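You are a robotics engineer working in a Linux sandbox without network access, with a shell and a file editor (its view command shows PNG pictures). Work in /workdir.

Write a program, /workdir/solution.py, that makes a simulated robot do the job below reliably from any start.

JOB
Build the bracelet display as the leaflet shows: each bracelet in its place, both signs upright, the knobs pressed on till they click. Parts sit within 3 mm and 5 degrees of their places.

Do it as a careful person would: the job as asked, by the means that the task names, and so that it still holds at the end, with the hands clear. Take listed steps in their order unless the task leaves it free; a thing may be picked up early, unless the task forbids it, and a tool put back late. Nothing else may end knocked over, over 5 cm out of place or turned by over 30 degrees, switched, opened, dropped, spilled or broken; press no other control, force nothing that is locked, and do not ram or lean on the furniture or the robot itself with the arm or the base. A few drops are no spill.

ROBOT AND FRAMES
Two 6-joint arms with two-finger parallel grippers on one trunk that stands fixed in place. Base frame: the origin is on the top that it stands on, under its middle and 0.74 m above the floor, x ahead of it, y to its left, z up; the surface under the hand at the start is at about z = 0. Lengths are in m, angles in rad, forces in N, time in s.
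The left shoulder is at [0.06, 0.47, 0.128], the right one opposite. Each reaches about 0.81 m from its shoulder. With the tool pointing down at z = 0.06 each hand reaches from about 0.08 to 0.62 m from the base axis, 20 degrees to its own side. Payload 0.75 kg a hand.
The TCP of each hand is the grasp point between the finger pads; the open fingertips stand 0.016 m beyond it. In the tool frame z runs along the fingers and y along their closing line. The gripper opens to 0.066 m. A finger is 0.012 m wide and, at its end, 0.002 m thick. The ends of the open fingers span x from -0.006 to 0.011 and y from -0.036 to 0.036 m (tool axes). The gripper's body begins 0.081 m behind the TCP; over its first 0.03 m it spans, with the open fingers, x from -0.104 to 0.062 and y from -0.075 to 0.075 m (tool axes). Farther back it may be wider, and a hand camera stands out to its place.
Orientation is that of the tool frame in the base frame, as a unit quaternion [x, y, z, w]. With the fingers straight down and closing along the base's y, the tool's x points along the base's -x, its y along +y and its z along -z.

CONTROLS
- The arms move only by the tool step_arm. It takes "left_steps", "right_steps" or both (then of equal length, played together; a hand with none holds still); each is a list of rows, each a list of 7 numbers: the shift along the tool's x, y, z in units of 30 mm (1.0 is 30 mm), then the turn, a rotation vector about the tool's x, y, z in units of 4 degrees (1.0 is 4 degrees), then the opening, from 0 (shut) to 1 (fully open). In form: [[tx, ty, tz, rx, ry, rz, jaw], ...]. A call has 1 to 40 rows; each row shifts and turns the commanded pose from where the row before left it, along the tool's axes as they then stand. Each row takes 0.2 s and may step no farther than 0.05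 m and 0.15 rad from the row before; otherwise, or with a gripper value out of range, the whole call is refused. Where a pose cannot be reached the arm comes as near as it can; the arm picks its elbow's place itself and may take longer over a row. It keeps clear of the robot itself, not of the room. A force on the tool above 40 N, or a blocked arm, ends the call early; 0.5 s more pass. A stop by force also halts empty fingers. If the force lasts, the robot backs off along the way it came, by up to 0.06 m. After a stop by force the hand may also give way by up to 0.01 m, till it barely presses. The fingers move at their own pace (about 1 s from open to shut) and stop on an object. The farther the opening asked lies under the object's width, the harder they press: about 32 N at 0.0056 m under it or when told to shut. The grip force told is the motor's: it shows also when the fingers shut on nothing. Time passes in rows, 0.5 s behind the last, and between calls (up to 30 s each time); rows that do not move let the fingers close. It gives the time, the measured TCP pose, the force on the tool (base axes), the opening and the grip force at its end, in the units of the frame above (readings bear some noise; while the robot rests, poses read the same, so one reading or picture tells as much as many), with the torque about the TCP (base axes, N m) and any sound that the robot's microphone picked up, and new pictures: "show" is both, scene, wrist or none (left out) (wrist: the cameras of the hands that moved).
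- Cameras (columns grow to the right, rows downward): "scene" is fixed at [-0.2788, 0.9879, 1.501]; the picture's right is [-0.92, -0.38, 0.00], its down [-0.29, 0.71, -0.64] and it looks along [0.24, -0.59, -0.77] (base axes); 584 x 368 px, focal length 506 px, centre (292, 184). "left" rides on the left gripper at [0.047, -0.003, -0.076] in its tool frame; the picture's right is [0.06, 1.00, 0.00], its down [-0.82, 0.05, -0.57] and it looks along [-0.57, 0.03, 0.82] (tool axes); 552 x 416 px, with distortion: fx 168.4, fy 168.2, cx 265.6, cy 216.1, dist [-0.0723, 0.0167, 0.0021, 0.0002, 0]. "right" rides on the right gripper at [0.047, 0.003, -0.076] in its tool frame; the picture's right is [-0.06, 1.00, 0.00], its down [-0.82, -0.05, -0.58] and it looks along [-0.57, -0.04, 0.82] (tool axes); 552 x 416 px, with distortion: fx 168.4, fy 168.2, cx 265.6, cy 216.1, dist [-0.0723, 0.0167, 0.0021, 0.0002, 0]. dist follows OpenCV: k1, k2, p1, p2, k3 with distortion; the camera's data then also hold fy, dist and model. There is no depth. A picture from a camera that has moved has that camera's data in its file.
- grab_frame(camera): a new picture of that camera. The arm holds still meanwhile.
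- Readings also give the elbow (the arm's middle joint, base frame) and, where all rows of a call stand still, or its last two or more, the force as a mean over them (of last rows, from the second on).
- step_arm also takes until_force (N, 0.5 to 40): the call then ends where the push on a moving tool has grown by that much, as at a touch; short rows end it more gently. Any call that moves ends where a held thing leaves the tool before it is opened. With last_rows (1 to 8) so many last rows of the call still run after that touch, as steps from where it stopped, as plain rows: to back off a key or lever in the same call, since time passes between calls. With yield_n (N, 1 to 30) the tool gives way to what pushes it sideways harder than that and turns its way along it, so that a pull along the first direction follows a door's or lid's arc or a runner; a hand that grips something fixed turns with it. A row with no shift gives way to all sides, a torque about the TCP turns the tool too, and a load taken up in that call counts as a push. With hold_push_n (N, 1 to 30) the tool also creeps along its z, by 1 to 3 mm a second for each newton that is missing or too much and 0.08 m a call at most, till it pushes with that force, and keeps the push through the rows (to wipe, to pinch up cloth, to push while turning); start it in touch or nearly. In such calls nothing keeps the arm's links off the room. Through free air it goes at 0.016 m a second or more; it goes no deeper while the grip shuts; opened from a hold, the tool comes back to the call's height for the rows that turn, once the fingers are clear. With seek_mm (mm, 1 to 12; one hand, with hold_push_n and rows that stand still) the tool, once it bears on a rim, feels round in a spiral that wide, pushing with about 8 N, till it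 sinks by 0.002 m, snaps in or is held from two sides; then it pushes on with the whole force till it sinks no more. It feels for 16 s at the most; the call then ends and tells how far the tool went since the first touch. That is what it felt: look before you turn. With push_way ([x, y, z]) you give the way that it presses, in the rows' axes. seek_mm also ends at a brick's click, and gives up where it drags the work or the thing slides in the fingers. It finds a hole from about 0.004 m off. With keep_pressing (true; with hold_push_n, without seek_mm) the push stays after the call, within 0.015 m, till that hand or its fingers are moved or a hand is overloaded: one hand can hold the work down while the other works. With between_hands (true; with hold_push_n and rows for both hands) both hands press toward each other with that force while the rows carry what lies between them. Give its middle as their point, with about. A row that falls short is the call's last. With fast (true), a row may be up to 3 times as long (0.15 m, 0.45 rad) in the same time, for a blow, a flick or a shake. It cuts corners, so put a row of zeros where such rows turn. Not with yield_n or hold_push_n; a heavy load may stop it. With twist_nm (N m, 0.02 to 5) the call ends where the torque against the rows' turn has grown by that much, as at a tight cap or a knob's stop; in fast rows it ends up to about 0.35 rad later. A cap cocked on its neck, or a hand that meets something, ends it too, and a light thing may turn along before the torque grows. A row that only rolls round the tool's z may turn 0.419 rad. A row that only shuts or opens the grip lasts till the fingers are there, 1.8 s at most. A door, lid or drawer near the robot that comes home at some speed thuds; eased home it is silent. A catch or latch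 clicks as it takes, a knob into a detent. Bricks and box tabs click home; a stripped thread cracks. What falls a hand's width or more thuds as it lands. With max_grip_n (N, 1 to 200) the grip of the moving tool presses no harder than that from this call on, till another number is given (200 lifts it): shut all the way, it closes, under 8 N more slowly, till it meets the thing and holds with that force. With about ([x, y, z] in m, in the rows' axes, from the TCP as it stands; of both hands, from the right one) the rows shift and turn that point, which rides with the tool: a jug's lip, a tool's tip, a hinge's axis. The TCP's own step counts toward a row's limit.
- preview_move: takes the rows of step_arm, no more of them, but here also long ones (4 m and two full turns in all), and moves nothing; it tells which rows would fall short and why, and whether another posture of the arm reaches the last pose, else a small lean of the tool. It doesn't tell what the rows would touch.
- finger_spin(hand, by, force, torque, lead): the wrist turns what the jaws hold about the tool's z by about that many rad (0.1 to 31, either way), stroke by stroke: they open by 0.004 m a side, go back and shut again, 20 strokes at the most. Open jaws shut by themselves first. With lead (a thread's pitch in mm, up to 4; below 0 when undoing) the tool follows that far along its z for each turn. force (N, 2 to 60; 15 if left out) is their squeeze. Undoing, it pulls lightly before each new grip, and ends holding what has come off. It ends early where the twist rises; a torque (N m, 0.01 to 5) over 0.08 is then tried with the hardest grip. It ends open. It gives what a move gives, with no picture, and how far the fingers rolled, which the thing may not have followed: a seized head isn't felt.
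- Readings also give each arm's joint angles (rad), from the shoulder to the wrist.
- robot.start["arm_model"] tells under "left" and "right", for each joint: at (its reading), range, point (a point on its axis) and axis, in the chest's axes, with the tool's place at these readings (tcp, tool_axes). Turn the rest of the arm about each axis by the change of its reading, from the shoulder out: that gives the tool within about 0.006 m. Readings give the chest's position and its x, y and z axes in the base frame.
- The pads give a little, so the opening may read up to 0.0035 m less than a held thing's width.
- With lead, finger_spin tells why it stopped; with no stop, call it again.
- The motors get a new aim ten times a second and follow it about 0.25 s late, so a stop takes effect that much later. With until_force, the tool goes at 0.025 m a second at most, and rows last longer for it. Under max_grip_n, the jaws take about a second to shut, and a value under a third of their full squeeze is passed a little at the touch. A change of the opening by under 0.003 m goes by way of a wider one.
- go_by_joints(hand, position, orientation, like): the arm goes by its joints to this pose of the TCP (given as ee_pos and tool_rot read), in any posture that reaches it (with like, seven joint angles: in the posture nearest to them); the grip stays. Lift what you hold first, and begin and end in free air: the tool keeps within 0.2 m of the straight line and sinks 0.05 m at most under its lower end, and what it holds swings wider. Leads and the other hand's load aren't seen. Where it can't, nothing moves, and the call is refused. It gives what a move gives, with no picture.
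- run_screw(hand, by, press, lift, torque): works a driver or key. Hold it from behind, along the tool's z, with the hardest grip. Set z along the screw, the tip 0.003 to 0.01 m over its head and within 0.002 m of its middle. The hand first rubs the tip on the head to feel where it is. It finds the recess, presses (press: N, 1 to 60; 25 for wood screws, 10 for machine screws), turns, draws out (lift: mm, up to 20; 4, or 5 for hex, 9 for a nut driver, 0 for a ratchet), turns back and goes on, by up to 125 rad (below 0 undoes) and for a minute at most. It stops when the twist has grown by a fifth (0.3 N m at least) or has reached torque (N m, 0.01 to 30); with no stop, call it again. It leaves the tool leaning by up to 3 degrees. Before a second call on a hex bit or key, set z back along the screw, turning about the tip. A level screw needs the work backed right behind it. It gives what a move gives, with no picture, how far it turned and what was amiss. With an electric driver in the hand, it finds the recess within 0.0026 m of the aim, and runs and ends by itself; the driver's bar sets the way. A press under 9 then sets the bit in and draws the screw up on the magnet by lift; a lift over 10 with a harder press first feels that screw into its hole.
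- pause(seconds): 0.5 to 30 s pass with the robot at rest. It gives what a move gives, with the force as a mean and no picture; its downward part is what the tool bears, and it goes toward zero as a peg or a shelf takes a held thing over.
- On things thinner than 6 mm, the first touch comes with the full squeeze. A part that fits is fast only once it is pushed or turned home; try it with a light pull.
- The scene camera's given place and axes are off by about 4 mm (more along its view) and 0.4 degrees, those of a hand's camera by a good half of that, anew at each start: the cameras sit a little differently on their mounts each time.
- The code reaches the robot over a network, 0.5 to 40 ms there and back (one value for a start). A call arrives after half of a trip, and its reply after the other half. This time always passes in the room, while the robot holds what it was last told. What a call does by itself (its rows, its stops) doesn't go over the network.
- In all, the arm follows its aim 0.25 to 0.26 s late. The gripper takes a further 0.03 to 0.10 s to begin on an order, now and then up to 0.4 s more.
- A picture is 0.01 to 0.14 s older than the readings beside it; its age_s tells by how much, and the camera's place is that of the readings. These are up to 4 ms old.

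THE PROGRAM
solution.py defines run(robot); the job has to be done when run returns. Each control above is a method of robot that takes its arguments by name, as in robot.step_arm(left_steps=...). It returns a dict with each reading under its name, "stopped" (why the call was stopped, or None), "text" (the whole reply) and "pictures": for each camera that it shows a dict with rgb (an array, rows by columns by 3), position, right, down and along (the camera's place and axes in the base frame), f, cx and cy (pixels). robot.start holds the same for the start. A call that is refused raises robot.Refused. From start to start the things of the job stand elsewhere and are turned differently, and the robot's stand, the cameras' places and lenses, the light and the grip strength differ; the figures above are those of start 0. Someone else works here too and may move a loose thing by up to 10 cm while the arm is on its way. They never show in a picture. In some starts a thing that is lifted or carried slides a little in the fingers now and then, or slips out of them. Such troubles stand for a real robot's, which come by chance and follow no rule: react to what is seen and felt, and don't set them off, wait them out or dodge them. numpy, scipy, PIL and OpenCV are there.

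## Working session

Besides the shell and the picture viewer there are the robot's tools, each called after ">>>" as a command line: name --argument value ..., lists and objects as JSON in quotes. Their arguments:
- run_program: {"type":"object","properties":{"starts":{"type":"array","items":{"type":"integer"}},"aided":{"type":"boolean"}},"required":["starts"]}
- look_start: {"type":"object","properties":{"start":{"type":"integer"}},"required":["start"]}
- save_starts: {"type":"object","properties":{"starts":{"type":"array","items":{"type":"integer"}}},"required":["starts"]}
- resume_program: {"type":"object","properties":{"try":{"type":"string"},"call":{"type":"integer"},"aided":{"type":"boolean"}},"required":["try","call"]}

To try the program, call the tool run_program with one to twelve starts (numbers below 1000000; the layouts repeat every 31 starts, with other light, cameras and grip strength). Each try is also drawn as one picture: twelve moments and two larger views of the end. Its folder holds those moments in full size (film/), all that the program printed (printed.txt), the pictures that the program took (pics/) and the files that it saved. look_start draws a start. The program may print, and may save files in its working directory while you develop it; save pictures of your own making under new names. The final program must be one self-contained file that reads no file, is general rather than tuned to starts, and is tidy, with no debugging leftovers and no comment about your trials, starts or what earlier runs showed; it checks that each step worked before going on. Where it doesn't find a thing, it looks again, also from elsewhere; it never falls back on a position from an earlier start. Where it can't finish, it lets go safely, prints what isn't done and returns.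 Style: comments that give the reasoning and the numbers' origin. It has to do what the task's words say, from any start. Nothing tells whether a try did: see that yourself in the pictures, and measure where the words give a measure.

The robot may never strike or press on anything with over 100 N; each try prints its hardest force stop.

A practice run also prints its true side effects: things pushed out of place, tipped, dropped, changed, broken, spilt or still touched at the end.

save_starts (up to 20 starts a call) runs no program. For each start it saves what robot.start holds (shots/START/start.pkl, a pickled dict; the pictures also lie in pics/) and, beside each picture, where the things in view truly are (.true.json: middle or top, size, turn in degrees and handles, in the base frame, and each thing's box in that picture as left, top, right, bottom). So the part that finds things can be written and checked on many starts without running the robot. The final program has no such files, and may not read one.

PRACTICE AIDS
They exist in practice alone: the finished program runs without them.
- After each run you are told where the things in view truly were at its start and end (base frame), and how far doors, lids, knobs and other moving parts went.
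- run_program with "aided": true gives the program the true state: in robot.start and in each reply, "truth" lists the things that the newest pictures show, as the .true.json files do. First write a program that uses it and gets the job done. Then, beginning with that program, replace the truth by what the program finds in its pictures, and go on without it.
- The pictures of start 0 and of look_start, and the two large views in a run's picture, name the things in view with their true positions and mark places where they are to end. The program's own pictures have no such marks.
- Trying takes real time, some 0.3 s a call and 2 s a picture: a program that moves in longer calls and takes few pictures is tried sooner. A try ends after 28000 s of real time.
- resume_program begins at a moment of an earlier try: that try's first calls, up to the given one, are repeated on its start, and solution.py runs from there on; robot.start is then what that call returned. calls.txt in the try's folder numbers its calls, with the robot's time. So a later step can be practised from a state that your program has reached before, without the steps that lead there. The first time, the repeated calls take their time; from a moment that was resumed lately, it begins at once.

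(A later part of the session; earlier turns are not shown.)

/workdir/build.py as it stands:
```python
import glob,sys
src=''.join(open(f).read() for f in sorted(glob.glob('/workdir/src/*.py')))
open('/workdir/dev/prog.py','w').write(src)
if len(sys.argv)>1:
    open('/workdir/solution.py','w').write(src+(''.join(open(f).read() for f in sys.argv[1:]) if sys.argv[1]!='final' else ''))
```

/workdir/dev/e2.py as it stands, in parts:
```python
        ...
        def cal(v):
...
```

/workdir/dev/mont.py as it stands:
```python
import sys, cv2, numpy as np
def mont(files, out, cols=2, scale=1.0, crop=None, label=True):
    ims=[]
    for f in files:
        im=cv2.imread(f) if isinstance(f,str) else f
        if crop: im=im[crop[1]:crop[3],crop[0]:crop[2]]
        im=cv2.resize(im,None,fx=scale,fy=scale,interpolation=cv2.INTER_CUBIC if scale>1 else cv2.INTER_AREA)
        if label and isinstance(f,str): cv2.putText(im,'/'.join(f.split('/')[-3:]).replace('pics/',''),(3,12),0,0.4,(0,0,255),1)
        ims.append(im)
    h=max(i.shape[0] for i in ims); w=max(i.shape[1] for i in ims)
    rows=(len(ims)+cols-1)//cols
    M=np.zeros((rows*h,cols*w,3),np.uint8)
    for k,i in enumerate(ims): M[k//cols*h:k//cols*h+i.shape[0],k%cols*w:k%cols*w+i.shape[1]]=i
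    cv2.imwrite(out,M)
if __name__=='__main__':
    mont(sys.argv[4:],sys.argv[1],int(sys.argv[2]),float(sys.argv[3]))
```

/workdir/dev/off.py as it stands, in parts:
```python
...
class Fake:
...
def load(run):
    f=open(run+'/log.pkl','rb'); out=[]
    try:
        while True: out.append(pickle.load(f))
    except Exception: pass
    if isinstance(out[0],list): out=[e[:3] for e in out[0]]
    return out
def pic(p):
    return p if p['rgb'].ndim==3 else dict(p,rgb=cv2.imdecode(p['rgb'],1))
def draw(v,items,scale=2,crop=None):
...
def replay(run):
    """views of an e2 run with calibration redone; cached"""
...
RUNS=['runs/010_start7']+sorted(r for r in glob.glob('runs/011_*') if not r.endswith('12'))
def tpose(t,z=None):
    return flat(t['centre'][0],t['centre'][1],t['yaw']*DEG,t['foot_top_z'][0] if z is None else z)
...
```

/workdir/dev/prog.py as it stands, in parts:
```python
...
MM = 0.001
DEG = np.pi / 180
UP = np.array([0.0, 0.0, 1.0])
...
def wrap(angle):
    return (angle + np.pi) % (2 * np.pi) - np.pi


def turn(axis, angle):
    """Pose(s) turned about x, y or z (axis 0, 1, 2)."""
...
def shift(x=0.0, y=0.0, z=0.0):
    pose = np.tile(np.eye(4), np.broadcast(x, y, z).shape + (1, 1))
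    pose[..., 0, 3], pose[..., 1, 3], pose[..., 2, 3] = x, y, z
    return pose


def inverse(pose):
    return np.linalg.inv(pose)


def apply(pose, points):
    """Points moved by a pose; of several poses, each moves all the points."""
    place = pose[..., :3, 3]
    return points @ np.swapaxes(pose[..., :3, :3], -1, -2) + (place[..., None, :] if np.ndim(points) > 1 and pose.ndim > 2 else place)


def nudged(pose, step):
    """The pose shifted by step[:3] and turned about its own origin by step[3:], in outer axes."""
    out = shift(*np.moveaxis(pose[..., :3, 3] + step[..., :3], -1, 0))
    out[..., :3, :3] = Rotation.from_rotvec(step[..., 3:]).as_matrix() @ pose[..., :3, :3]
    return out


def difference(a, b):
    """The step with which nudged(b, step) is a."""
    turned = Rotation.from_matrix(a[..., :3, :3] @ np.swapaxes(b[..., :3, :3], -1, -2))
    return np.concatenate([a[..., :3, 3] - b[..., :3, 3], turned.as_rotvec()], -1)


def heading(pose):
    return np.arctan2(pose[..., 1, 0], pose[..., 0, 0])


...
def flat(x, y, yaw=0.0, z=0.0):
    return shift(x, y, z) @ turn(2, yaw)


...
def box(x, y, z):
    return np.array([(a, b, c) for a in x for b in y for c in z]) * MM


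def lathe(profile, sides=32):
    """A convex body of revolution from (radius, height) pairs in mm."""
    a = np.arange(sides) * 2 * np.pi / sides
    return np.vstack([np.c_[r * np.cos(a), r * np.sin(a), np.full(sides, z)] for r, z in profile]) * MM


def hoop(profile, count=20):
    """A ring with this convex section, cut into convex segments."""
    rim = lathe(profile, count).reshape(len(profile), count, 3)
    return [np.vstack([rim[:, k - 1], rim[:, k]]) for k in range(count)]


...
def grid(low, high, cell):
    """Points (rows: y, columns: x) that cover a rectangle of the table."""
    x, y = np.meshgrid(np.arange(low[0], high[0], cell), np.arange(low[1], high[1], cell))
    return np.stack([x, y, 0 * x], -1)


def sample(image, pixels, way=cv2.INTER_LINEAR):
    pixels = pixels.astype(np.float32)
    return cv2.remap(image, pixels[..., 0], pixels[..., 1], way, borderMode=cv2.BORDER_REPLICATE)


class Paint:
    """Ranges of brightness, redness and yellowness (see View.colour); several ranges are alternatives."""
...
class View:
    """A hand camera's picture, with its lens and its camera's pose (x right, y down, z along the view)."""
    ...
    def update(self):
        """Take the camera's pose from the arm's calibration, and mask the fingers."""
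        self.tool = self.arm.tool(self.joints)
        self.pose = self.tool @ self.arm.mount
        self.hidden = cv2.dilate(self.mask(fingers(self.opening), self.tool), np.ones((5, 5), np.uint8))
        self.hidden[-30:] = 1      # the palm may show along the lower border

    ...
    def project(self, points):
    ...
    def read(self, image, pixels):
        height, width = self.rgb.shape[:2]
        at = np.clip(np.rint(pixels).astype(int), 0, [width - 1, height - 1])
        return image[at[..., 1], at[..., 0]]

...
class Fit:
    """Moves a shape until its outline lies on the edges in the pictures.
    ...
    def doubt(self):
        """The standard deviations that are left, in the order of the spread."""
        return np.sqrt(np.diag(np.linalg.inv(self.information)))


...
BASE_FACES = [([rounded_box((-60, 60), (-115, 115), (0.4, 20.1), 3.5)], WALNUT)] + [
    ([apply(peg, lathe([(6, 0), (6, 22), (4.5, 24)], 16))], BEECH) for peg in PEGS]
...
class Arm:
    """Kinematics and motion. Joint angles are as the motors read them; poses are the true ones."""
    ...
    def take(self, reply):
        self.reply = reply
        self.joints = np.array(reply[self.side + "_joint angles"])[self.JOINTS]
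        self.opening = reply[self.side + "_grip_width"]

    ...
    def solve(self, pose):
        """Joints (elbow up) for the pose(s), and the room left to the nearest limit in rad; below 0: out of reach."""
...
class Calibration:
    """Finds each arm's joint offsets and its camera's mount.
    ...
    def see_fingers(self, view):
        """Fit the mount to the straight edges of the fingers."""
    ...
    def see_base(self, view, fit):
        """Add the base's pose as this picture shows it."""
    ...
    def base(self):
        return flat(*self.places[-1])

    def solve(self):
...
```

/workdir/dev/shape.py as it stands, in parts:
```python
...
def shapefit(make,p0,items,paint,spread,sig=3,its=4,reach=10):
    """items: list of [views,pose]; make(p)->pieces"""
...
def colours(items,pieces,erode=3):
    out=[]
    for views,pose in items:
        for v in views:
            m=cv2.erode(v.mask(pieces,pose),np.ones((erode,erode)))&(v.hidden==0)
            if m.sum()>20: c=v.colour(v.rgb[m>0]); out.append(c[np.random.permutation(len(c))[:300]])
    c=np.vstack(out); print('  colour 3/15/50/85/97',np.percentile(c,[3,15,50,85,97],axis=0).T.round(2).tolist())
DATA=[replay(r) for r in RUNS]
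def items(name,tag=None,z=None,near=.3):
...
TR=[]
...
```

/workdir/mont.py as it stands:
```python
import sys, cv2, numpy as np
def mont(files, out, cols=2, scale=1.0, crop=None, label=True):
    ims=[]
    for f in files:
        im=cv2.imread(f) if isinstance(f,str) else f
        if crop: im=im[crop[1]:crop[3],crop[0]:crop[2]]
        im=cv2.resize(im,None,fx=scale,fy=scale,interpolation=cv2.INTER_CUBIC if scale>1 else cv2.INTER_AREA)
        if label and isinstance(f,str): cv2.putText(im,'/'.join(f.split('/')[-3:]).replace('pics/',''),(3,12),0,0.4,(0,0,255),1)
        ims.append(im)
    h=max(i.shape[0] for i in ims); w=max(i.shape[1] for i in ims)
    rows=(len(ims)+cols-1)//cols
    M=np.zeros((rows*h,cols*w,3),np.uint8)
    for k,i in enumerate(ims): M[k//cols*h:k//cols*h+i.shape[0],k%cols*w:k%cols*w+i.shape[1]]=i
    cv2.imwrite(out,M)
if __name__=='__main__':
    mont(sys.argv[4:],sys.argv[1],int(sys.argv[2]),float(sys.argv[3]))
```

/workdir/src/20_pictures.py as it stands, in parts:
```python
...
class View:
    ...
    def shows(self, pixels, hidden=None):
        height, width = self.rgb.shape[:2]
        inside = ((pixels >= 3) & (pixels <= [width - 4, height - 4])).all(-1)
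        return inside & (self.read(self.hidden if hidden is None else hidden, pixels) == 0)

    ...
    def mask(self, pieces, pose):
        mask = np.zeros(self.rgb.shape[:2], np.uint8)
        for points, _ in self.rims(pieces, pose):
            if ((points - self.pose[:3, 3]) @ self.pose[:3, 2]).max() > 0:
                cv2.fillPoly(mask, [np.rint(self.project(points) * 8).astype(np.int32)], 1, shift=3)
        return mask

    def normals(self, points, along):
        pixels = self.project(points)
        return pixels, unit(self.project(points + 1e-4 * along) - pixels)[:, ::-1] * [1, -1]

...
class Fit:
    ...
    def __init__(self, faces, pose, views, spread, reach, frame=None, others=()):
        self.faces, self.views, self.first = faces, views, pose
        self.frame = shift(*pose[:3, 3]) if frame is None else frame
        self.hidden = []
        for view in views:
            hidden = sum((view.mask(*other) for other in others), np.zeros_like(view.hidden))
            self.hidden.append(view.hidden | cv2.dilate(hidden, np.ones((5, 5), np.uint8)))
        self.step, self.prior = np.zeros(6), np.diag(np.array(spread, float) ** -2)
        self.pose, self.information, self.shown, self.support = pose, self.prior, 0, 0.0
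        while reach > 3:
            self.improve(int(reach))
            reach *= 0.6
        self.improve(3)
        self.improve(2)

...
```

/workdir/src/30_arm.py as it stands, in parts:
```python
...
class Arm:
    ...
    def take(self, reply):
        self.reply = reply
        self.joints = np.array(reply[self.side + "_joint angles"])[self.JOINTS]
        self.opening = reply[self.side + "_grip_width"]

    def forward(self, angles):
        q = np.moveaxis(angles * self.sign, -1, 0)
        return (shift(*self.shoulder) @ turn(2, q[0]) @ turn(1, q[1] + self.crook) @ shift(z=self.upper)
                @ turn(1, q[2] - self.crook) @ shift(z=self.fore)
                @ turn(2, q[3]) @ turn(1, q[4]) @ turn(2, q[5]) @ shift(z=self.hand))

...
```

```bash
cd /workdir && cat > dev/t9.py <<'E'
from off import *
tot={}
for run in ['runs/006_start0','runs/006_start1','runs/006_start47']+RUNS[:5]:
    log=load(run); rb=Fake(log[0][2]); arms={s:Arm(rb,s) for s in('right','left')}; V=[]
    for e in log:
        if e[0]=='note': continue
        n,k,r=e
        if 'right_joint angles' in r:
            for A in arms.values(): A.take(r)
        for side,p in r['pictures'].items():
            if side=='scene': continue
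            A=arms[side]; T=shift(*p['position']); T[:3,:3]=Rotation.from_matrix(np.c_[p['right'],p['down'],p['along']]).as_matrix()
            G=shift(*A.reply[side+'_ee_pos']); G[:3,:3]=Rotation.from_quat(A.reply[side+'_tool_rot']).as_matrix()
            v=View(pic(p),A); v.src=dict(j=A.joints,ee=A.solve(G)[0],cam=A.solve(T@inverse(A.given_mount))[0]); v.src['avg']=(v.src['j']+v.src['ee']+v.src['cam'])/3; V.append(v)
    if not tot: print(p['position'],p['right'],A.reply[side+'_ee_pos'],A.reply[side+'_tool_rot'])
    if '006' in run:
        B=flat(.36,-.08) if '47' not in run else flat(.344,-.094)
        if '47' not in run:
            for s,c in pickle.load(open('tmp/cal%s.pkl'%run.split('start')[1],'rb')).items(): arms[s].offsets,arms[s].mount=c
        else: continue
    else:
        pl,c=pickle.load(open(run+'/cal.pkl','rb')); B=flat(*pl[-1])
        for s in c: arms[s].offsets,arms[s].mount=c[s]
    fits={}
    for v in V[2:]:
        v.update(); f=Fit(BASE_FACES,B,[v],[.02]*3+[.06]*3,4)
        if f.support>.8 and f.shown>70: fits[v]=f
    o=[]
    for src in ('j','ee','cam','avg'):
        C=Calibration(list(arms.values())); C.solve=lambda:None; C.places=[np.r_[B[:2,3],heading(B)]]
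        ps={v:v.pose for v in V}
        for v in V[:2]: C.see_fingers(v)
        for v,f in fits.items(): v.joints=v.src[src]; C.see_base(v,f)
        del C.solve; C.solve()
        M=np.array([fn(np.r_[a.offsets,C.mounts[a]][None],C.base())[0] for a,pl,fn,w in C.evidence if pl is not None])
        c=np.array([m@w@m for a,pl,fn,w in C.evidence if pl is not None for m in [fn(np.r_[a.offsets,C.mounts[a]][None],C.base())[0]]])
        o.append('%s chi %.1f rms %s'%(src,c.mean(),np.round(np.sqrt((M[:,:3]**2).mean(0))*1e3,2))); tot[src]=1
    print(run[-8:],len(fits),' | '.join(o))
E
python3 dev/t9.py
```

```text
[0.15 0.04 0.34] [-0.98  0.01 -0.17] [0.1604, 0.0442, 0.2535] [-0.641, 0.72, -0.24, -0.112]
6_start0 38 j chi 9.3 rms [0.53 0.56 0.87] | ee chi 8.0 rms [0.44 0.46 0.78] | cam chi 7.0 rms [0.39 0.43 0.77] | avg chi 7.4 rms [0.42 0.45 0.79]
6_start1 38 j chi 6.4 rms [0.52 0.38 0.71] | ee chi 5.2 rms [0.47 0.41 0.47] | cam chi 4.4 rms [0.36 0.32 0.53] | avg chi 4.4 rms [0.4  0.31 0.53]
0_start7 15 j chi 8.9 rms [0.99 0.64 0.81] | ee chi 9.0 rms [0.93 0.81 0.53] | cam chi 7.5 rms [0.98 0.75 0.54] | avg chi 7.5 rms [0.95 0.72 0.59]
_start10 18 j chi 9.9 rms [0.56 0.81 0.55] | ee chi 8.0 rms [0.37 0.77 0.38] | cam chi 7.2 rms [0.4  0.73 0.39] | avg chi 7.6 rms [0.41 0.76 0.38]
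_start17 18 j chi 8.5 rms [0.98 0.47 0.79] | ee chi 6.1 rms [0.91 0.42 0.56] | cam chi 5.9 rms [0.83 0.41 0.6 ] | avg chi 6.2 rms [0.9  0.41 0.62]
_start22 20 j chi 4.9 rms [0.81 0.69 0.63] | ee chi 4.7 rms [0.73 0.68 0.61] | cam chi 4.3 rms [0.83 0.66 0.6 ] | avg chi 4.2 rms [0.78 0.66 0.6 ]
_start27 17 j chi 11.8 rms [0.58 0.83 0.95] | ee chi 8.9 rms [0.67 0.82 0.75] | cam chi 8.8 rms [0.61 0.85 0.76] | avg chi 9.0 rms [0.59 0.81 0.8 ]
```

```bash
cd /workdir && python3 - <<'E'
s=open('src/30_arm.py').read()
s=s.replace('''        self.joints = np.array(reply[self.side + "_joint angles"])[self.JOINTS]
''','''        joints = np.array(reply[self.side + "_joint angles"])[self.JOINTS]
        # The tool's pose is told more finely than the angles (0.1 mm against 1.5 mrad), so it is used to refine them.
        pose = shift(*reply[self.side + "_ee_pos"])
        pose[:3, :3] = Rotation.from_quat(reply[self.side + "_tool_rot"]).as_matrix()
        gaps = difference(self.forward(joints + 1e-6 * np.eye(7, 6, -1)), pose) / np.repeat([0.1 * MM, 0.7e-3], 3)
        slopes = (gaps[1:] - gaps[0]) / 1e-6
        self.joints = joints - np.linalg.solve(slopes @ slopes.T + np.eye(6) / 1.5e-3 ** 2, slopes @ gaps[0])
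''')
open('src/30_arm.py','w').write(s)
E
python3 build.py; rm runs/01*/cal.pkl
cat > dev/t10.py <<'E'
from off import *
S=[]
for run in RUNS:
    V,truth,B=replay(run); obs=[]
    for v in V[2:]:
        f=Fit(BASE_FACES,B,[v],[.02]*3+[.06]*3,4)
        if f.support>.8 and f.shown>70: obs.append((v.arm.side=='left',v.arm,v.joints,inverse(v.pose)@f.pose,np.linalg.cholesky(np.linalg.inv(np.linalg.inv(f.information)+np.diag(np.repeat([0.4*MM,1.2e-3],3)**2))).T))
    S.append((B,obs))
def test(name,ex):
    cs=[]; xs=[]
    for B,obs in S:
        sp=np.tile([.02,.01,.01,.04,.02,.04]+[.0003]*3+[.001]*3+list(ex+1e-9),2); n=len(sp)//2
        def res(x):
            o=[]
            for l,a,q,seen,W in obs:
                w=x[l*n:l*n+n]; e=w[12:]; up,fo,ha=a.upper,a.fore,a.hand; a.upper+=e[5]; a.fore+=e[6]; a.hand+=e[7]
                T0=a.forward(q); rad=np.hypot(*(T0[:2,3]-a.shoulder[:2])); fl=np.array([0,e[8]*rad,e[9]*np.sin(q[1]+q[2]),0,0,0])
                T=nudged(shift(*a.shoulder),np.r_[e[:5],0])@shift(*-a.shoulder)@a.forward(q*(1+e[10:16])+w[:6]+fl)@nudged(a.mount,w[6:12])@seen; a.upper,a.fore,a.hand=up,fo,ha
                o.append(W@difference(T,flat(*x[-3:])))
            return np.r_[np.concatenate(o),x[:-3]/sp]
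        r=least_squares(res,np.r_[np.zeros(2*n),B[:2,3],heading(B)],x_scale=.01,max_nfev=4); cs.append(2*r.cost/len(obs)); xs.append(r.x[:-3].reshape(2,-1)[:,12:][:,ex>0].ravel()*1e3)
    print(name,np.round(cs,1),np.round(xs[0],1),np.round(xs[3],1))
def e(**k):
    x=np.zeros(16)
    for i,v in k.items(): x[int(i[1:])]=v
    return x
test('none',e()); test('xy',e(_0=.004,_1=.004)); test('xyz',e(_0=.004,_1=.004,_2=.003)); test('xyz tilt',e(_0=.004,_1=.004,_2=.003,_3=.01,_4=.01)); test('len',e(_5=.003,_6=.003,_7=.003)); test('flex',e(_8=.03,_9=.03)); test('gain',e(**{'_%d'%i:.01 for i in range(10,16)}))
E
time python3 dev/t10.py
```

```text
none [9.  8.2 6.8 4.8 9.9 3.  4.7] [] []
xy [8.8 6.6 5.4 4.7 9.8 2.4 4.7] [ 0.2  0.7 -0.2 -0.7] [-0.  -0.5  0.   0.5]
xyz [8.  6.5 5.3 4.5 9.5 2.4 4.6] [ 0.3  0.7 -2.6 -0.3 -0.7 -1.9] [-0.1 -0.5 -1.2  0.1  0.5 -0.5]
xyz tilt [6.5 4.7 4.9 3.  8.3 2.3 4.4] [ 0.4  1.1 -2.  -4.3  8.1 -0.4 -1.1 -0.9  0.9  7.7] [-0.2 -0.3 -0.1 -5.2  9.4  0.2  0.3 -0.4 -0.3  0.6]
len [7.6 6.7 5.8 4.4 9.5 2.5 4.3] [-1.3  1.6 -0.   0.9  1.1  0.9] [-0.4  0.7  0.4 -0.8 -0.7  0.1]
flex [8.3 7.8 6.4 4.7 9.6 2.9 4.6] [-11.2  -8.7  -1.7 -13.3] [-2.7  0.6  2.  -0.1]
gain [7.7 6.4 5.8 4.5 8.7 2.6 4. ] [ 1.2 -5.6 -0.8  1.2 -1.   0.3  0.6  8.2  7.  -0.9  2.3  0.1] [ 0.7 -1.4 -0.8 -1.3 -0.3  0.4 -0.9 -1.2 -1.2  0.6 -0.2  0.1]
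real	2m39.810s
user	2m55.192s
sys	0m0.316s
```

```bash
cd /workdir
cat > dev/t11.py <<'E'
from shape import *
ims=[]; ims2=[]
mk=lambda p:hoop([(p[0],p[2]),(p[0],18-p[2]),(p[0]+2,18),(p[1]-2,18),(p[1],18-p[2]),(p[1],p[2]),(p[1]-2,0),(p[0]+2,0)])
P={'purple':Paint([(-2.2,-.6),(0,.6),(-1.2,-.3)]),'teal':Paint([(-2.2,-.6),(-1.6,-.3),(-.9,-.1)]),'pink':Paint([(-1.6,-.3),(.5,1.4),(-.4,.1)]),'yellow':Paint([(-1.6,-.2),(0,.3),(.6,1.8)]),'grey':Paint([(-1.8,-.6),(-.15,.03),(-.35,-.03)]),'white':Paint([(-.9,.15),(-.06,.03),(-.12,.03)])}
pickle.dump(0,open('tmp/x','wb'))
for c in P:
    I=items(c+' bracelet'); print(c,len(I))
    p=shapefit(mk,[23,32,3],I,P[c],[.01,.01,1e-4,1e-4,1e-4,1e-4],its=2); colours(I,mk([24,31,3]))
    for (v,),T in [i for i in I if len(i[0])==1][:6]:
        g=apply(T,grid((-.046,-.046),(.046,.046),.00035)+[0,0,.009]); ims.append(sample(v.rgb,v.project(g),cv2.INTER_CUBIC)[...,::-1])
    while len(ims)%6: ims.append(ims[-1]*0)
mont(ims,'tmp/a.png',6,.8)
E
time python3 dev/t11.py
```

```text
purple 7
[22.9, 30.8, 5.0] med px 0.57 support [0.63 0.7 ]
  colour 3/15/50/85/97 [[-1.85, -1.49, -0.96, -0.67, -0.46], [0.06, 0.15, 0.24, 0.31, 0.38], [-0.71, -0.62, -0.53, -0.38, -0.16]]
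teal 7
[22.8, 30.7, 5.4] med px 0.56 support [0.67 0.7 ]
  colour 3/15/50/85/97 [[-1.88, -1.57, -1.11, -0.83, -0.6], [-1.1, -0.85, -0.67, -0.43, -0.17], [-0.67, -0.53, -0.42, -0.27, -0.12]]
pink 7
[23.2, 30.3, 4.0] med px 0.61 support [0.59 0.7 ]
  colour 3/15/50/85/97 [[-1.31, -1.01, -0.55, -0.29, -0.16], [0.27, 0.49, 0.62, 0.74, 0.89], [-0.1, -0.08, -0.05, 0.01, 0.05]]
yellow 7
[23.3, 30.5, 4.1] med px 0.59 support [0.63 0.72]
  colour 3/15/50/85/97 [[-1.79, -1.34, -0.85, -0.59, -0.43], [0.06, 0.1, 0.12, 0.16, 0.19], [0.35, 0.72, 0.99, 1.29, 1.78]]
grey 7
[20.8, 31.8, 4.6] med px 0.98 support [0.32 0.42]
  colour 3/15/50/85/97 [[-1.58, -1.3, -0.86, -0.54, -0.39], [-0.1, -0.08, -0.05, -0.01, 0.01], [-0.2, -0.17, -0.12, -0.03, 0.01]]
white 7
[23.3, 29.5, 8.0] med px 0.61 support [0.24 0.34]
  colour 3/15/50/85/97 [[-1.09, -0.81, -0.42, -0.19, -0.04], [-0.07, -0.05, -0.03, -0.02, -0.01], [-0.1, -0.08, -0.05, -0.03, -0.01]]
real	0m35.404s
user	0m43.830s
sys	0m0.495s
```

View /workdir/tmp/a.png

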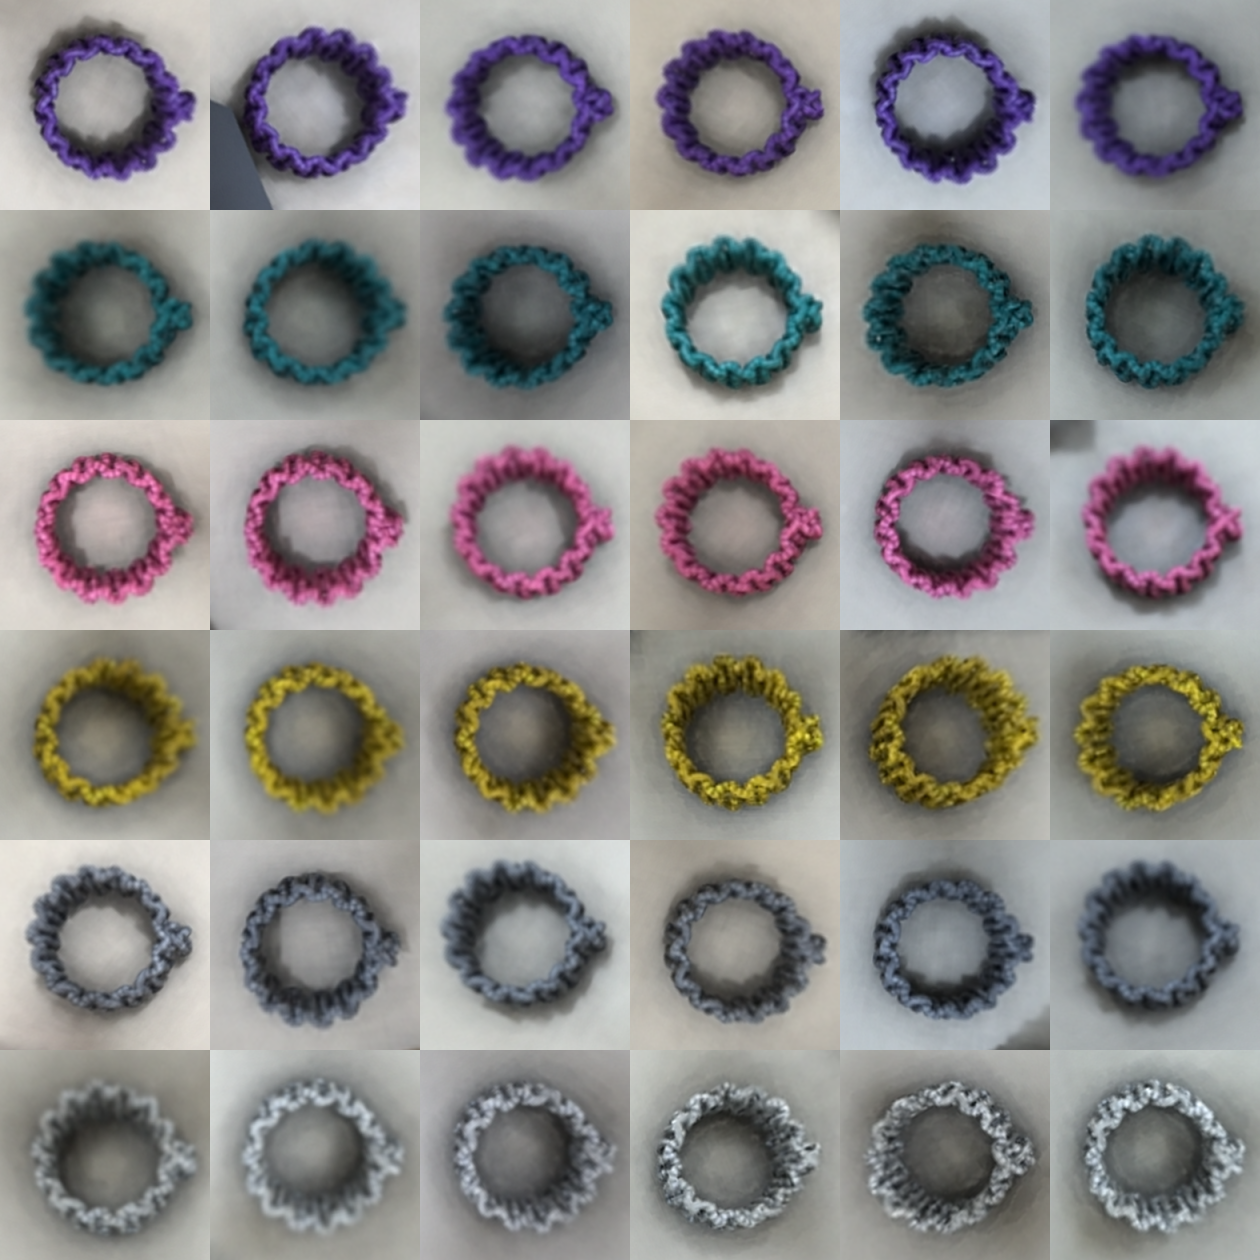

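```bash
cd /workdir
cat > src/27_ringfit.py <<'E'


RING = hoop([(23, 4), (23, 14), (25, 18), (28.6, 18), (30.7, 14), (30.7, 4), (28.6, 0), (25, 0)])
KNOT_ANGLES = np.arange(0, 360, 1.0) * DEG


def fit_ring(views, pose, others=(), reach=10 * MM):
    """Centre a bracelet in the plane of this pose and turn its x to the knot. Gives the pose, and how clearly ring and knot show.

    A braid has no clean outline, and the white and grey ones differ from the table mostly by their texture. So the look
    of ring and background is learnt on the spot, and the silhouette is moved to where the pixels look most like ring.
    """
    cell = 0.6 * MM
    half = int((0.046 + reach) / cell)
    plane = grid([-half, -half], [half + 1, half + 1], 1) * cell + 9 * MM * UP
    radius = np.hypot(plane[..., 0], plane[..., 1])

    def blur(image, size):
        return cv2.GaussianBlur(image, (0, 0), size * MM / cell)

    hidden = [view.hidden | view.covered(others) for view in views]
    for reach in (reach, reach / 2, 2 * MM):
        steps = int(reach / cell)
        places, knots, clearness = 0, 0, []
        for view, covered in zip(views, hidden):
            pixels = view.project(apply(pose, plane))
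            shown = view.shows(pixels, covered)
            colour = view.colour(sample(view.rgb, pixels))
            texture = np.log(blur(np.abs(blur(colour[..., 0], 0.5) - blur(colour[..., 0], 1.5)), 1.3) + 0.008)
            looks = np.dstack([blur(colour, 0.8), texture])
            ring = sample(view.mask(RING, pose).astype(np.float32), pixels)
            near = blur(ring, 1.5)
            inside, outside = shown & (near > 0.7), shown & (near < 0.1) & (radius < 0.048)
            if min(inside.sum(), outside.sum()) < 500:
                continue
            odds = blur(likelihood(looks, inside) - likelihood(looks, outside), 0.5)
            evidence = np.float32(np.tanh(odds / 2) * shown)
            places = places + cv2.matchTemplate(evidence, ring[steps:-steps, steps:-steps], cv2.TM_CCORR)
            beyond = evidence * (near < 0.3)
            knots = knots + cv2.filter2D(beyond, -1, np.float32(radius < 5.5 * MM)[half - 10:half + 11, half - 10:half + 11])
            clearness.append((evidence[inside].mean() - evidence[outside].mean()) / 2)
        if not clearness:
            return pose, 0.0, 0.0
        places = cv2.resize(places, None, fx=3, fy=3, interpolation=cv2.INTER_CUBIC)
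        row, column = (np.array(np.unravel_index(places.argmax(), places.shape)) - 1) / 3 - steps
        pose = pose @ shift(column * cell, row * cell)
    circle = half + [column, row] + 33 * MM / cell * np.c_[np.cos(KNOT_ANGLES), np.sin(KNOT_ANGLES)]
    knots = sample(knots, circle[None])[0] * (cell / MM) ** 2 / len(clearness)
    angle = KNOT_ANGLES[knots.argmax()]
    lead = knots.max() - knots[np.abs(wrap(KNOT_ANGLES - angle)) > 20 * DEG].max()      # mm² more than anywhere else
    weights = np.maximum(knots - knots.max() + 15, 0) * (np.abs(wrap(KNOT_ANGLES - angle)) < 12 * DEG)
    angle += weights @ wrap(KNOT_ANGLES - angle) / weights.sum()
    return pose @ turn(2, angle), float(np.mean(clearness)), float(lead)


def likelihood(looks, among):
    """Log density of each pixel's looks under a heavy-tailed bell that is fitted to the chosen pixels."""
    chosen = looks[among]
    spread = np.cov(chosen.T) + np.diag([0.05, 0.006, 0.008, 0.1]) ** 2
    gaps = looks - chosen.mean(0)
    return -0.5 * np.log(np.linalg.det(spread)) - 6 * np.log1p(((gaps @ np.linalg.inv(spread)) * gaps).sum(-1) / 8)
E
python3 - <<'E'
s=open('/workdir/src/20_pictures.py').read()
s=s.replace('''    def normals(self, points, along):''','''    def covered(self, others):
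        """What these (pieces, pose) pairs may hide."""
        return cv2.dilate(sum((self.mask(*other) for other in others), np.zeros_like(self.hidden)), np.ones((5, 5), np.uint8))

    def normals(self, points, along):''')
i=s.index("        self.hidden = []\n"); j=s.index("        self.step, self.prior")
s=s[:i]+"        self.hidden = [view.hidden | view.covered(others) for view in views]\n"+s[j:]
open('/workdir/src/20_pictures.py','w').write(s)
E
python3 build.py
cat > dev/t12.py <<'E'
from shape import *
rng=np.random.default_rng(0); ims=[]
for c in 'purple teal pink yellow grey white'.split():
    I=items(c+' bracelet'); o=[]; t0=time.time()
    for vs,T in I:
        R=[fit_ring(vs,T@flat(*rng.normal(0,.003,2),rng.uniform(0,6))) for k in range(2)]
        o.append('%+.0f/%.1f(%.2f,%d)'%(wrap(heading(R[0][0])-heading(T))/DEG,np.linalg.norm(R[0][0][:2,3]-R[1][0][:2,3])*1e3,R[0][1],R[0][2]))
        if c in('grey','white'): ims.append(draw(vs[0],[([(RING+[shift(.033,0,.009)[:3,3]+lathe([(3,-5),(6,0),(3,5)])],0)],R[0][0])],2.5,(95,95)))
    print(c,' '.join(o),round((time.time()-t0)/14,2))
mont(ims,'tmp/a.png',7)
E
time python3 dev/t12.py
```

```text
Traceback (most recent call last):
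  File "/workdir/dev/t12.py", line 6, in <module>
    R=[fit_ring(vs,T@flat(*rng.normal(0,.003,2),rng.uniform(0,6))) for k in range(2)]
       ~~~~~~~~^^^^^^^^^^^^^^^^^^^^^^^^^^^^^^^^^^^^^^^^^^^^^^^^^^^
  File "/workdir/dev/prog.py", line 427, in fit_ring
    circle = half + [column, row] + 33 * MM / cell * np.c_[np.cos(KNOT_ANGLES), np.sin(KNOT_ANGLES)]
             ~~~~~^~~~~~~~~~~~~~~
TypeError: unsupported operand type(s) for +: 'int' and 'list'

real	0m5.635s
user	0m5.481s
sys	0m0.324s
```

View /workdir/tmp/a.png

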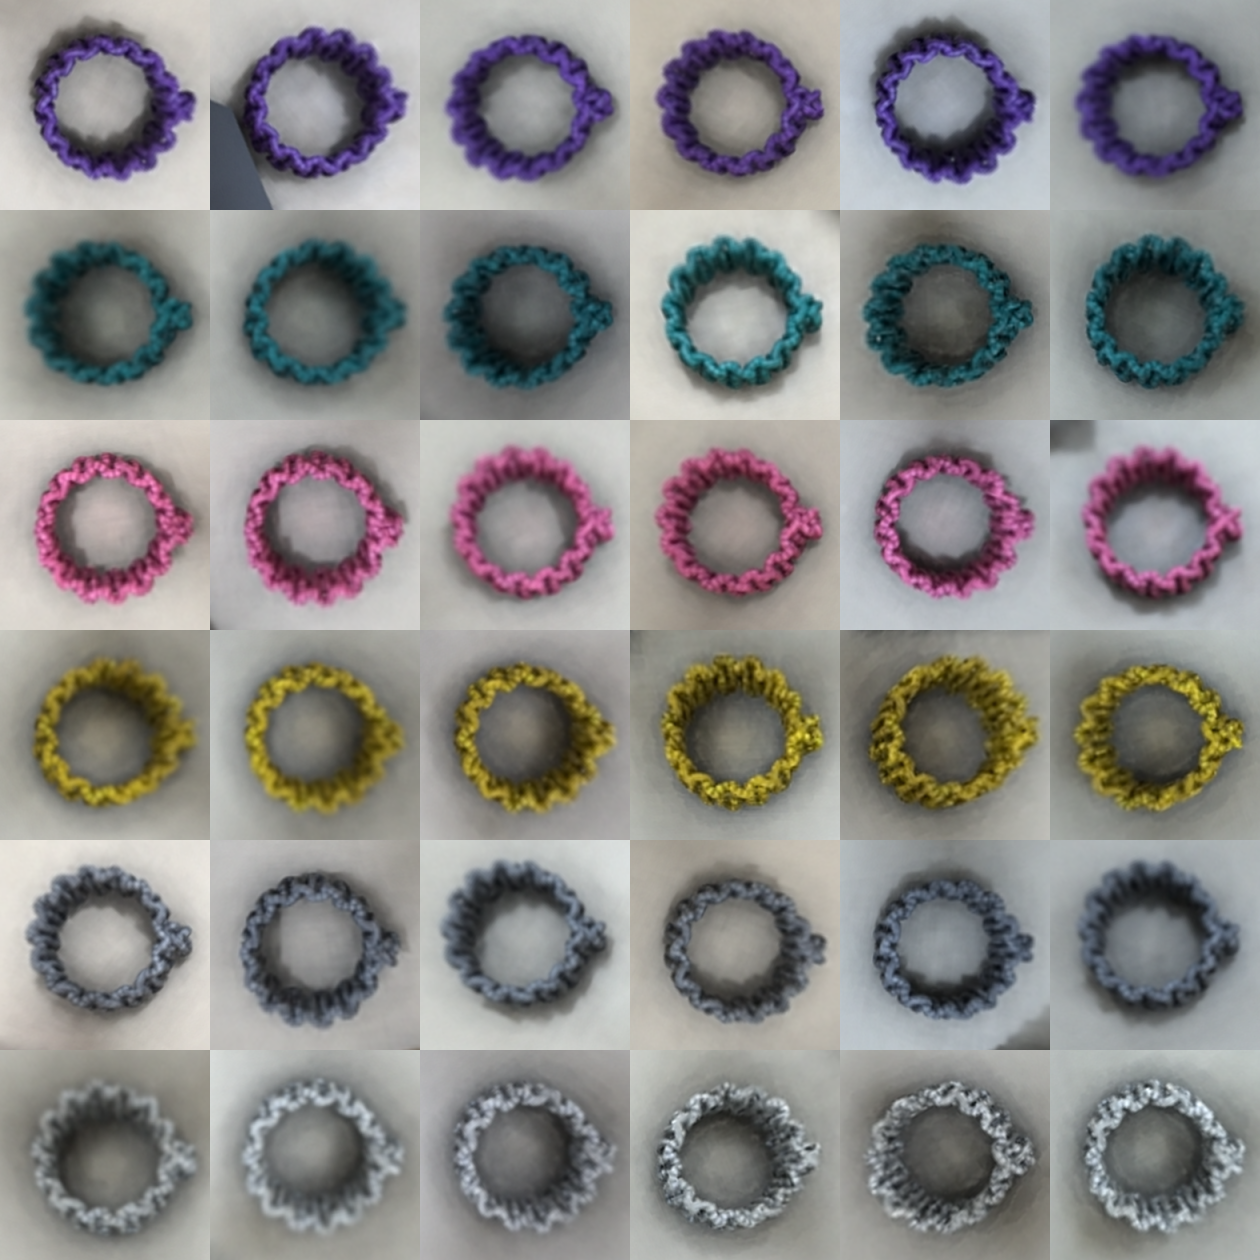

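```bash
cd /workdir && sed -i 's/circle = half + \[column, row\] + /circle = [half + column, half + row] + /' src/27_ringfit.py && python3 build.py && time python3 dev/t12.py
```

```text
purple +1/0.0(0.98,44) +0/0.8(0.98,20) -1/0.2(0.97,59) +0/0.0(0.97,68) +3/0.1(0.97,52) +0/0.1(0.97,54) -3/1.0(0.97,53) 0.12
teal -0/0.3(0.97,58) -1/0.5(0.99,41) -0/0.3(0.97,51) -2/0.4(0.96,60) -1/0.2(0.98,47) -1/0.0(0.98,48) -5/0.3(0.97,32) 0.1
pink -0/0.0(0.97,71) +0/0.4(0.97,64) +0/0.1(0.97,73) +0/0.2(0.97,71) -0/0.1(0.98,46) +0/1.5(0.97,70) -1/0.3(0.97,68) 0.11
yellow +0/0.2(0.98,52) +2/0.1(0.99,46) +0/0.2(0.98,38) +1/0.1(0.96,62) +4/0.3(0.99,6) -1/0.1(0.97,59) -0/0.3(0.97,64) 0.1
grey -1/0.5(0.97,63) -1/0.3(0.97,65) -1/0.4(0.96,33) +0/0.5(0.97,46) -0/0.4(0.96,42) -0/0.7(0.93,66) -1/0.3(0.97,32) 0.13
white -1/0.2(0.94,58) +4/0.2(0.95,55) +2/0.3(0.97,22) +1/0.1(0.98,20) -1/0.0(0.97,55) +1/0.3(0.96,27) -1/0.1(0.98,21) 0.14
real	0m14.781s
user	0m14.702s
sys	0m0.276s
```

```bash
cd /workdir && cat > dev/t13.py <<'E'
from shape import *
ims=[]
I=items('header sign',z=.01); H=[box((-35,35),(-1.5,1.5),(10,50))]; Pp=[box((-25,25),(-1.5,1.5),(10,40))]
HB=Paint([(-2.6,-1.0),(-.15,.05),(-.35,.05)])
for k,(vs,T) in enumerate(I):
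    f=Fit([(H,HB)],T,vs,[.01,.01,1e-4,1e-4,1e-4,.05],10); t=TR[k]; V,truth,B=DATA[k]; p=[t for t in truth if t['name']=='price sign'][0]
    Tp=f.pose@inverse(tpose(t))@tpose(p); I[k][1]=f.pose; print(f.support.round(2),f.doubt()[[0,1,5]]*1e3,(inverse(tpose(t))@tpose(p))[:3,3]*1e3)
    sv=[v for v in V if v.tag=='survey'][:2]; I[k].append(Tp); I[k].append(sv)
    if k in(0,1,3):
        for v in vs+sv: ims.append(draw(v,[([(H,0)],f.pose),([(Pp,0)],Tp)],2.6 if v in vs else 4,(158,140) if v in vs else (103,91)))
colours([i[:2] for i in I],H); colours([(i[0]+i[3],i[2]) for i in I],Pp)
mont(ims,'tmp/a.png',4)
E
python3 dev/t13.py
```

```text
0.68 [0.06 0.14 2.63] [  0.25 -60.21   0.  ]
0.77 [0.07 0.12 2.83] [  0.14 -60.07   0.  ]
0.52 [0.1  0.11 3.29] [  0.11 -60.21   0.  ]
0.74 [0.06 0.13 2.56] [ -0.65 -59.84   0.  ]
0.83 [0.07 0.11 2.68] [  0.46 -60.08   0.  ]
0.53 [0.1  0.11 3.73] [  0.47 -60.41   0.  ]
0.58 [0.07 0.14 3.06] [ -0.9  -60.07   0.  ]
  colour 3/15/50/85/97 [[-1.79, -1.68, -1.26, -0.89, -0.42], [-0.06, -0.04, 0.01, 0.05, 0.1], [-0.13, -0.1, -0.01, 0.07, 0.42]]
  colour 3/15/50/85/97 [[-1.19, -0.79, -0.3, 0.06, 0.14], [-0.02, 0.0, 0.03, 0.13, 0.32], [-0.01, 0.02, 0.09, 0.19, 0.29]]
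```

View /workdir/tmp/a.png

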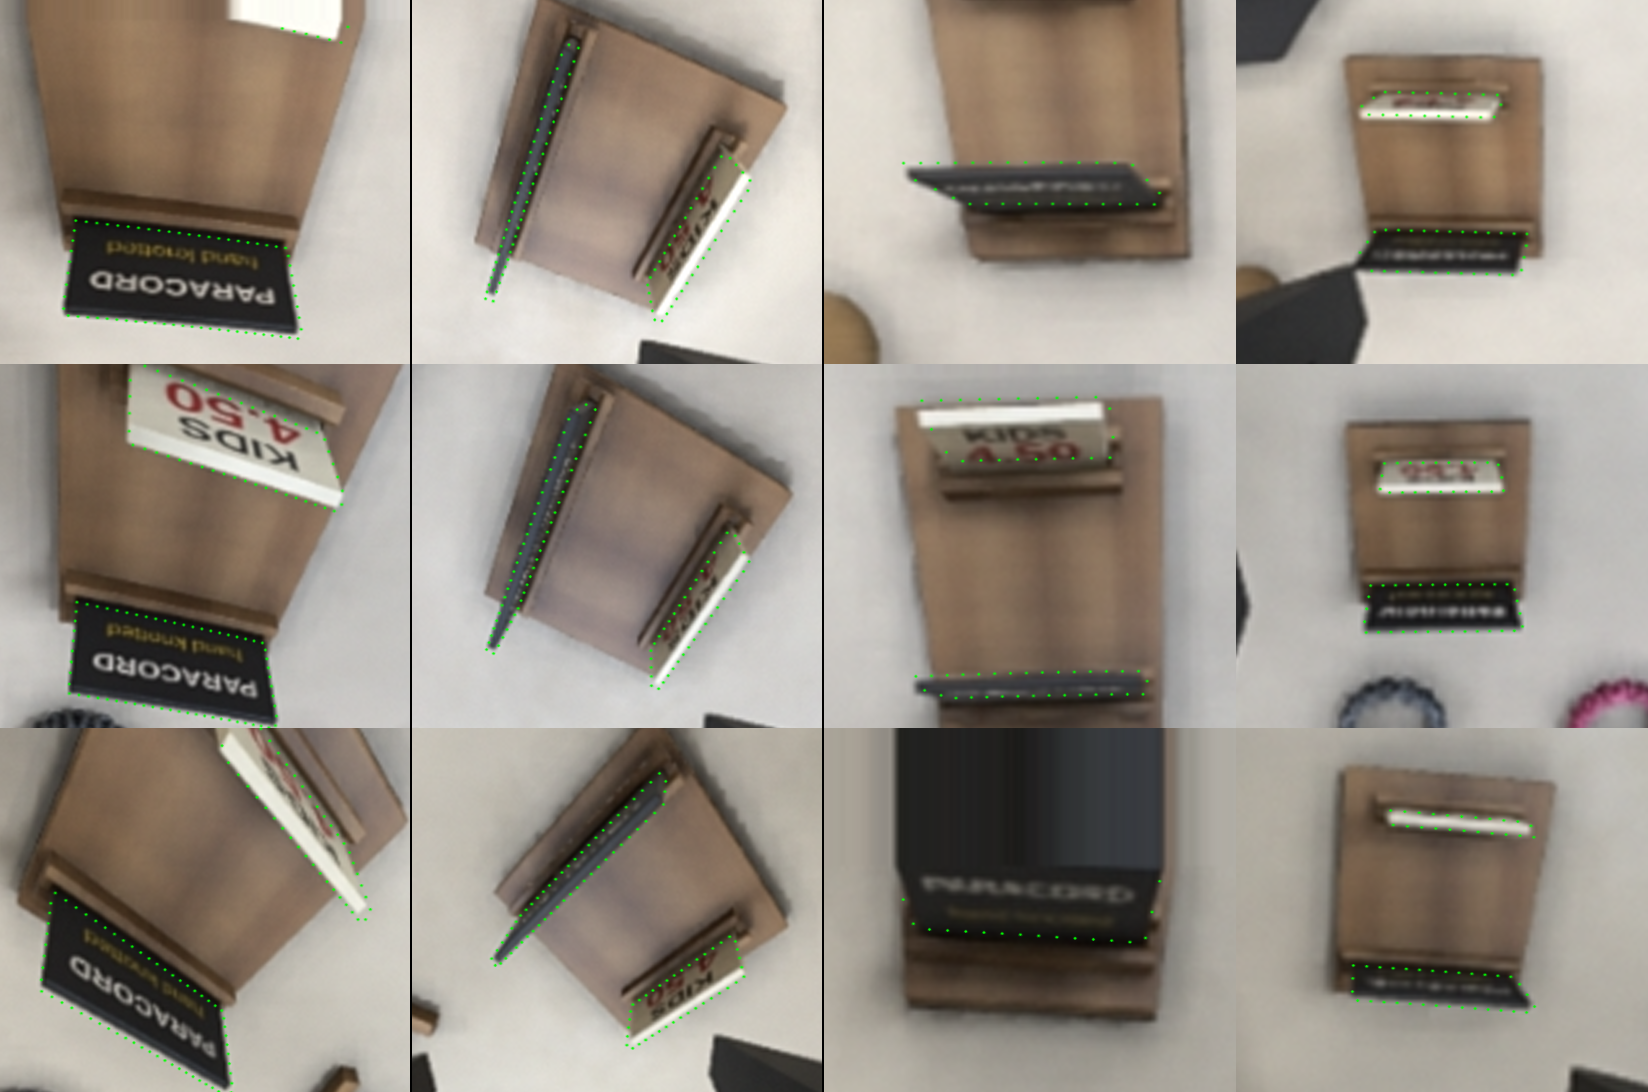

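```bash
cd /workdir
python3 - <<'E'
import json,glob
S=set()
for s in range(31):
    for f in glob.glob(f'/workdir/shots/{s}/pics/*.true.json'):
        for t in json.load(open(f))['things']:
            if t['name'] in('leaflet','sign holder') : S.add((t['name'],tuple(t['size']),t['tilt'])+((s,tuple(t['centre']),t['yaw']) if t['name']=='leaflet' else ()))
for s in sorted(S): print(s)
E
cat > dev/t14.py <<'E'
from shape import *
ims=[]
V,truth,B=DATA[5]; vs=[v for v in V if v.tag=='survey']
for L in (15,25):
    T=flat(.581+B[0,3]-.329,-.116+B[1,3]+.088,1*DEG,.133)@turn(1,L*DEG)
    for v in (vs[2],vs[5]):
        g=grid((-.23,-.16),(.23,.16),.0011); g=np.stack([0*g[...,0],-g[...,0],-g[...,1]],-1); ims.append(sample(v.rgb,v.project(apply(T,g)))[...,::-1])
for v in [v for v in V if v.tag=='base'][:4]:
    g=grid((-.045,-.07),(.045,-.02),.000215); g=np.stack([g[...,1],g[...,0],0*g[...,0]+.03],-1); ims.append(sample(v.rgb,v.project(apply(B,g)),cv2.INTER_CUBIC)[...,::-1])
mont(ims,'tmp/a.png',4)
I=items('header sign',z=0); I=[[vs+[v for v in D[0] if v.tag=='survey'][1:2],T@shift(0,-.03,0)] for (vs,T),D in zip(I,DATA)]
mk=lambda p:[box((-p[0],p[0]),(-p[1],p[1]),(0,p[2]))]
p=shapefit(mk,[40,45,10],I,Paint([(-1.2,-.3),(.1,.3),(.1,.45)]),[.01,.01,1e-4,1e-4,1e-4,.05],its=3); colours(I,mk(p))
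colours([([v for v in V if v.tag=='base'],B) for V,_,B in DATA],BASE_FACES[0][0])
E
python3 dev/t14.py
```

```text
('leaflet', (0.42, 0.193, 0.265), 0, 3, (0.581, -0.116, 0.133), -89.0)
('leaflet', (0.42, 0.193, 0.265), 0, 5, (0.58, -0.066, 0.133), -92.0)
('leaflet', (0.42, 0.193, 0.265), 0, 24, (0.629, -0.08, 0.133), -90.0)
('leaflet', (0.42, 0.193, 0.265), 0, 25, (0.63, -0.098, 0.133), -89.0)
('sign holder', (0.084, 0.09, 0.019), 0)
[42.5, 45.1, 6.9] med px 0.31 support [0.66 0.72]
  colour 3/15/50/85/97 [[-1.67, -1.07, -0.71, -0.5, -0.1], [0.0, 0.09, 0.16, 0.2, 0.22], [0.01, 0.09, 0.24, 0.31, 0.36]]
  colour 3/15/50/85/97 [[-1.37, -1.14, -0.93, -0.74, -0.57], [0.06, 0.11, 0.16, 0.2, 0.23], [-0.04, 0.04, 0.13, 0.21, 0.28]]
```

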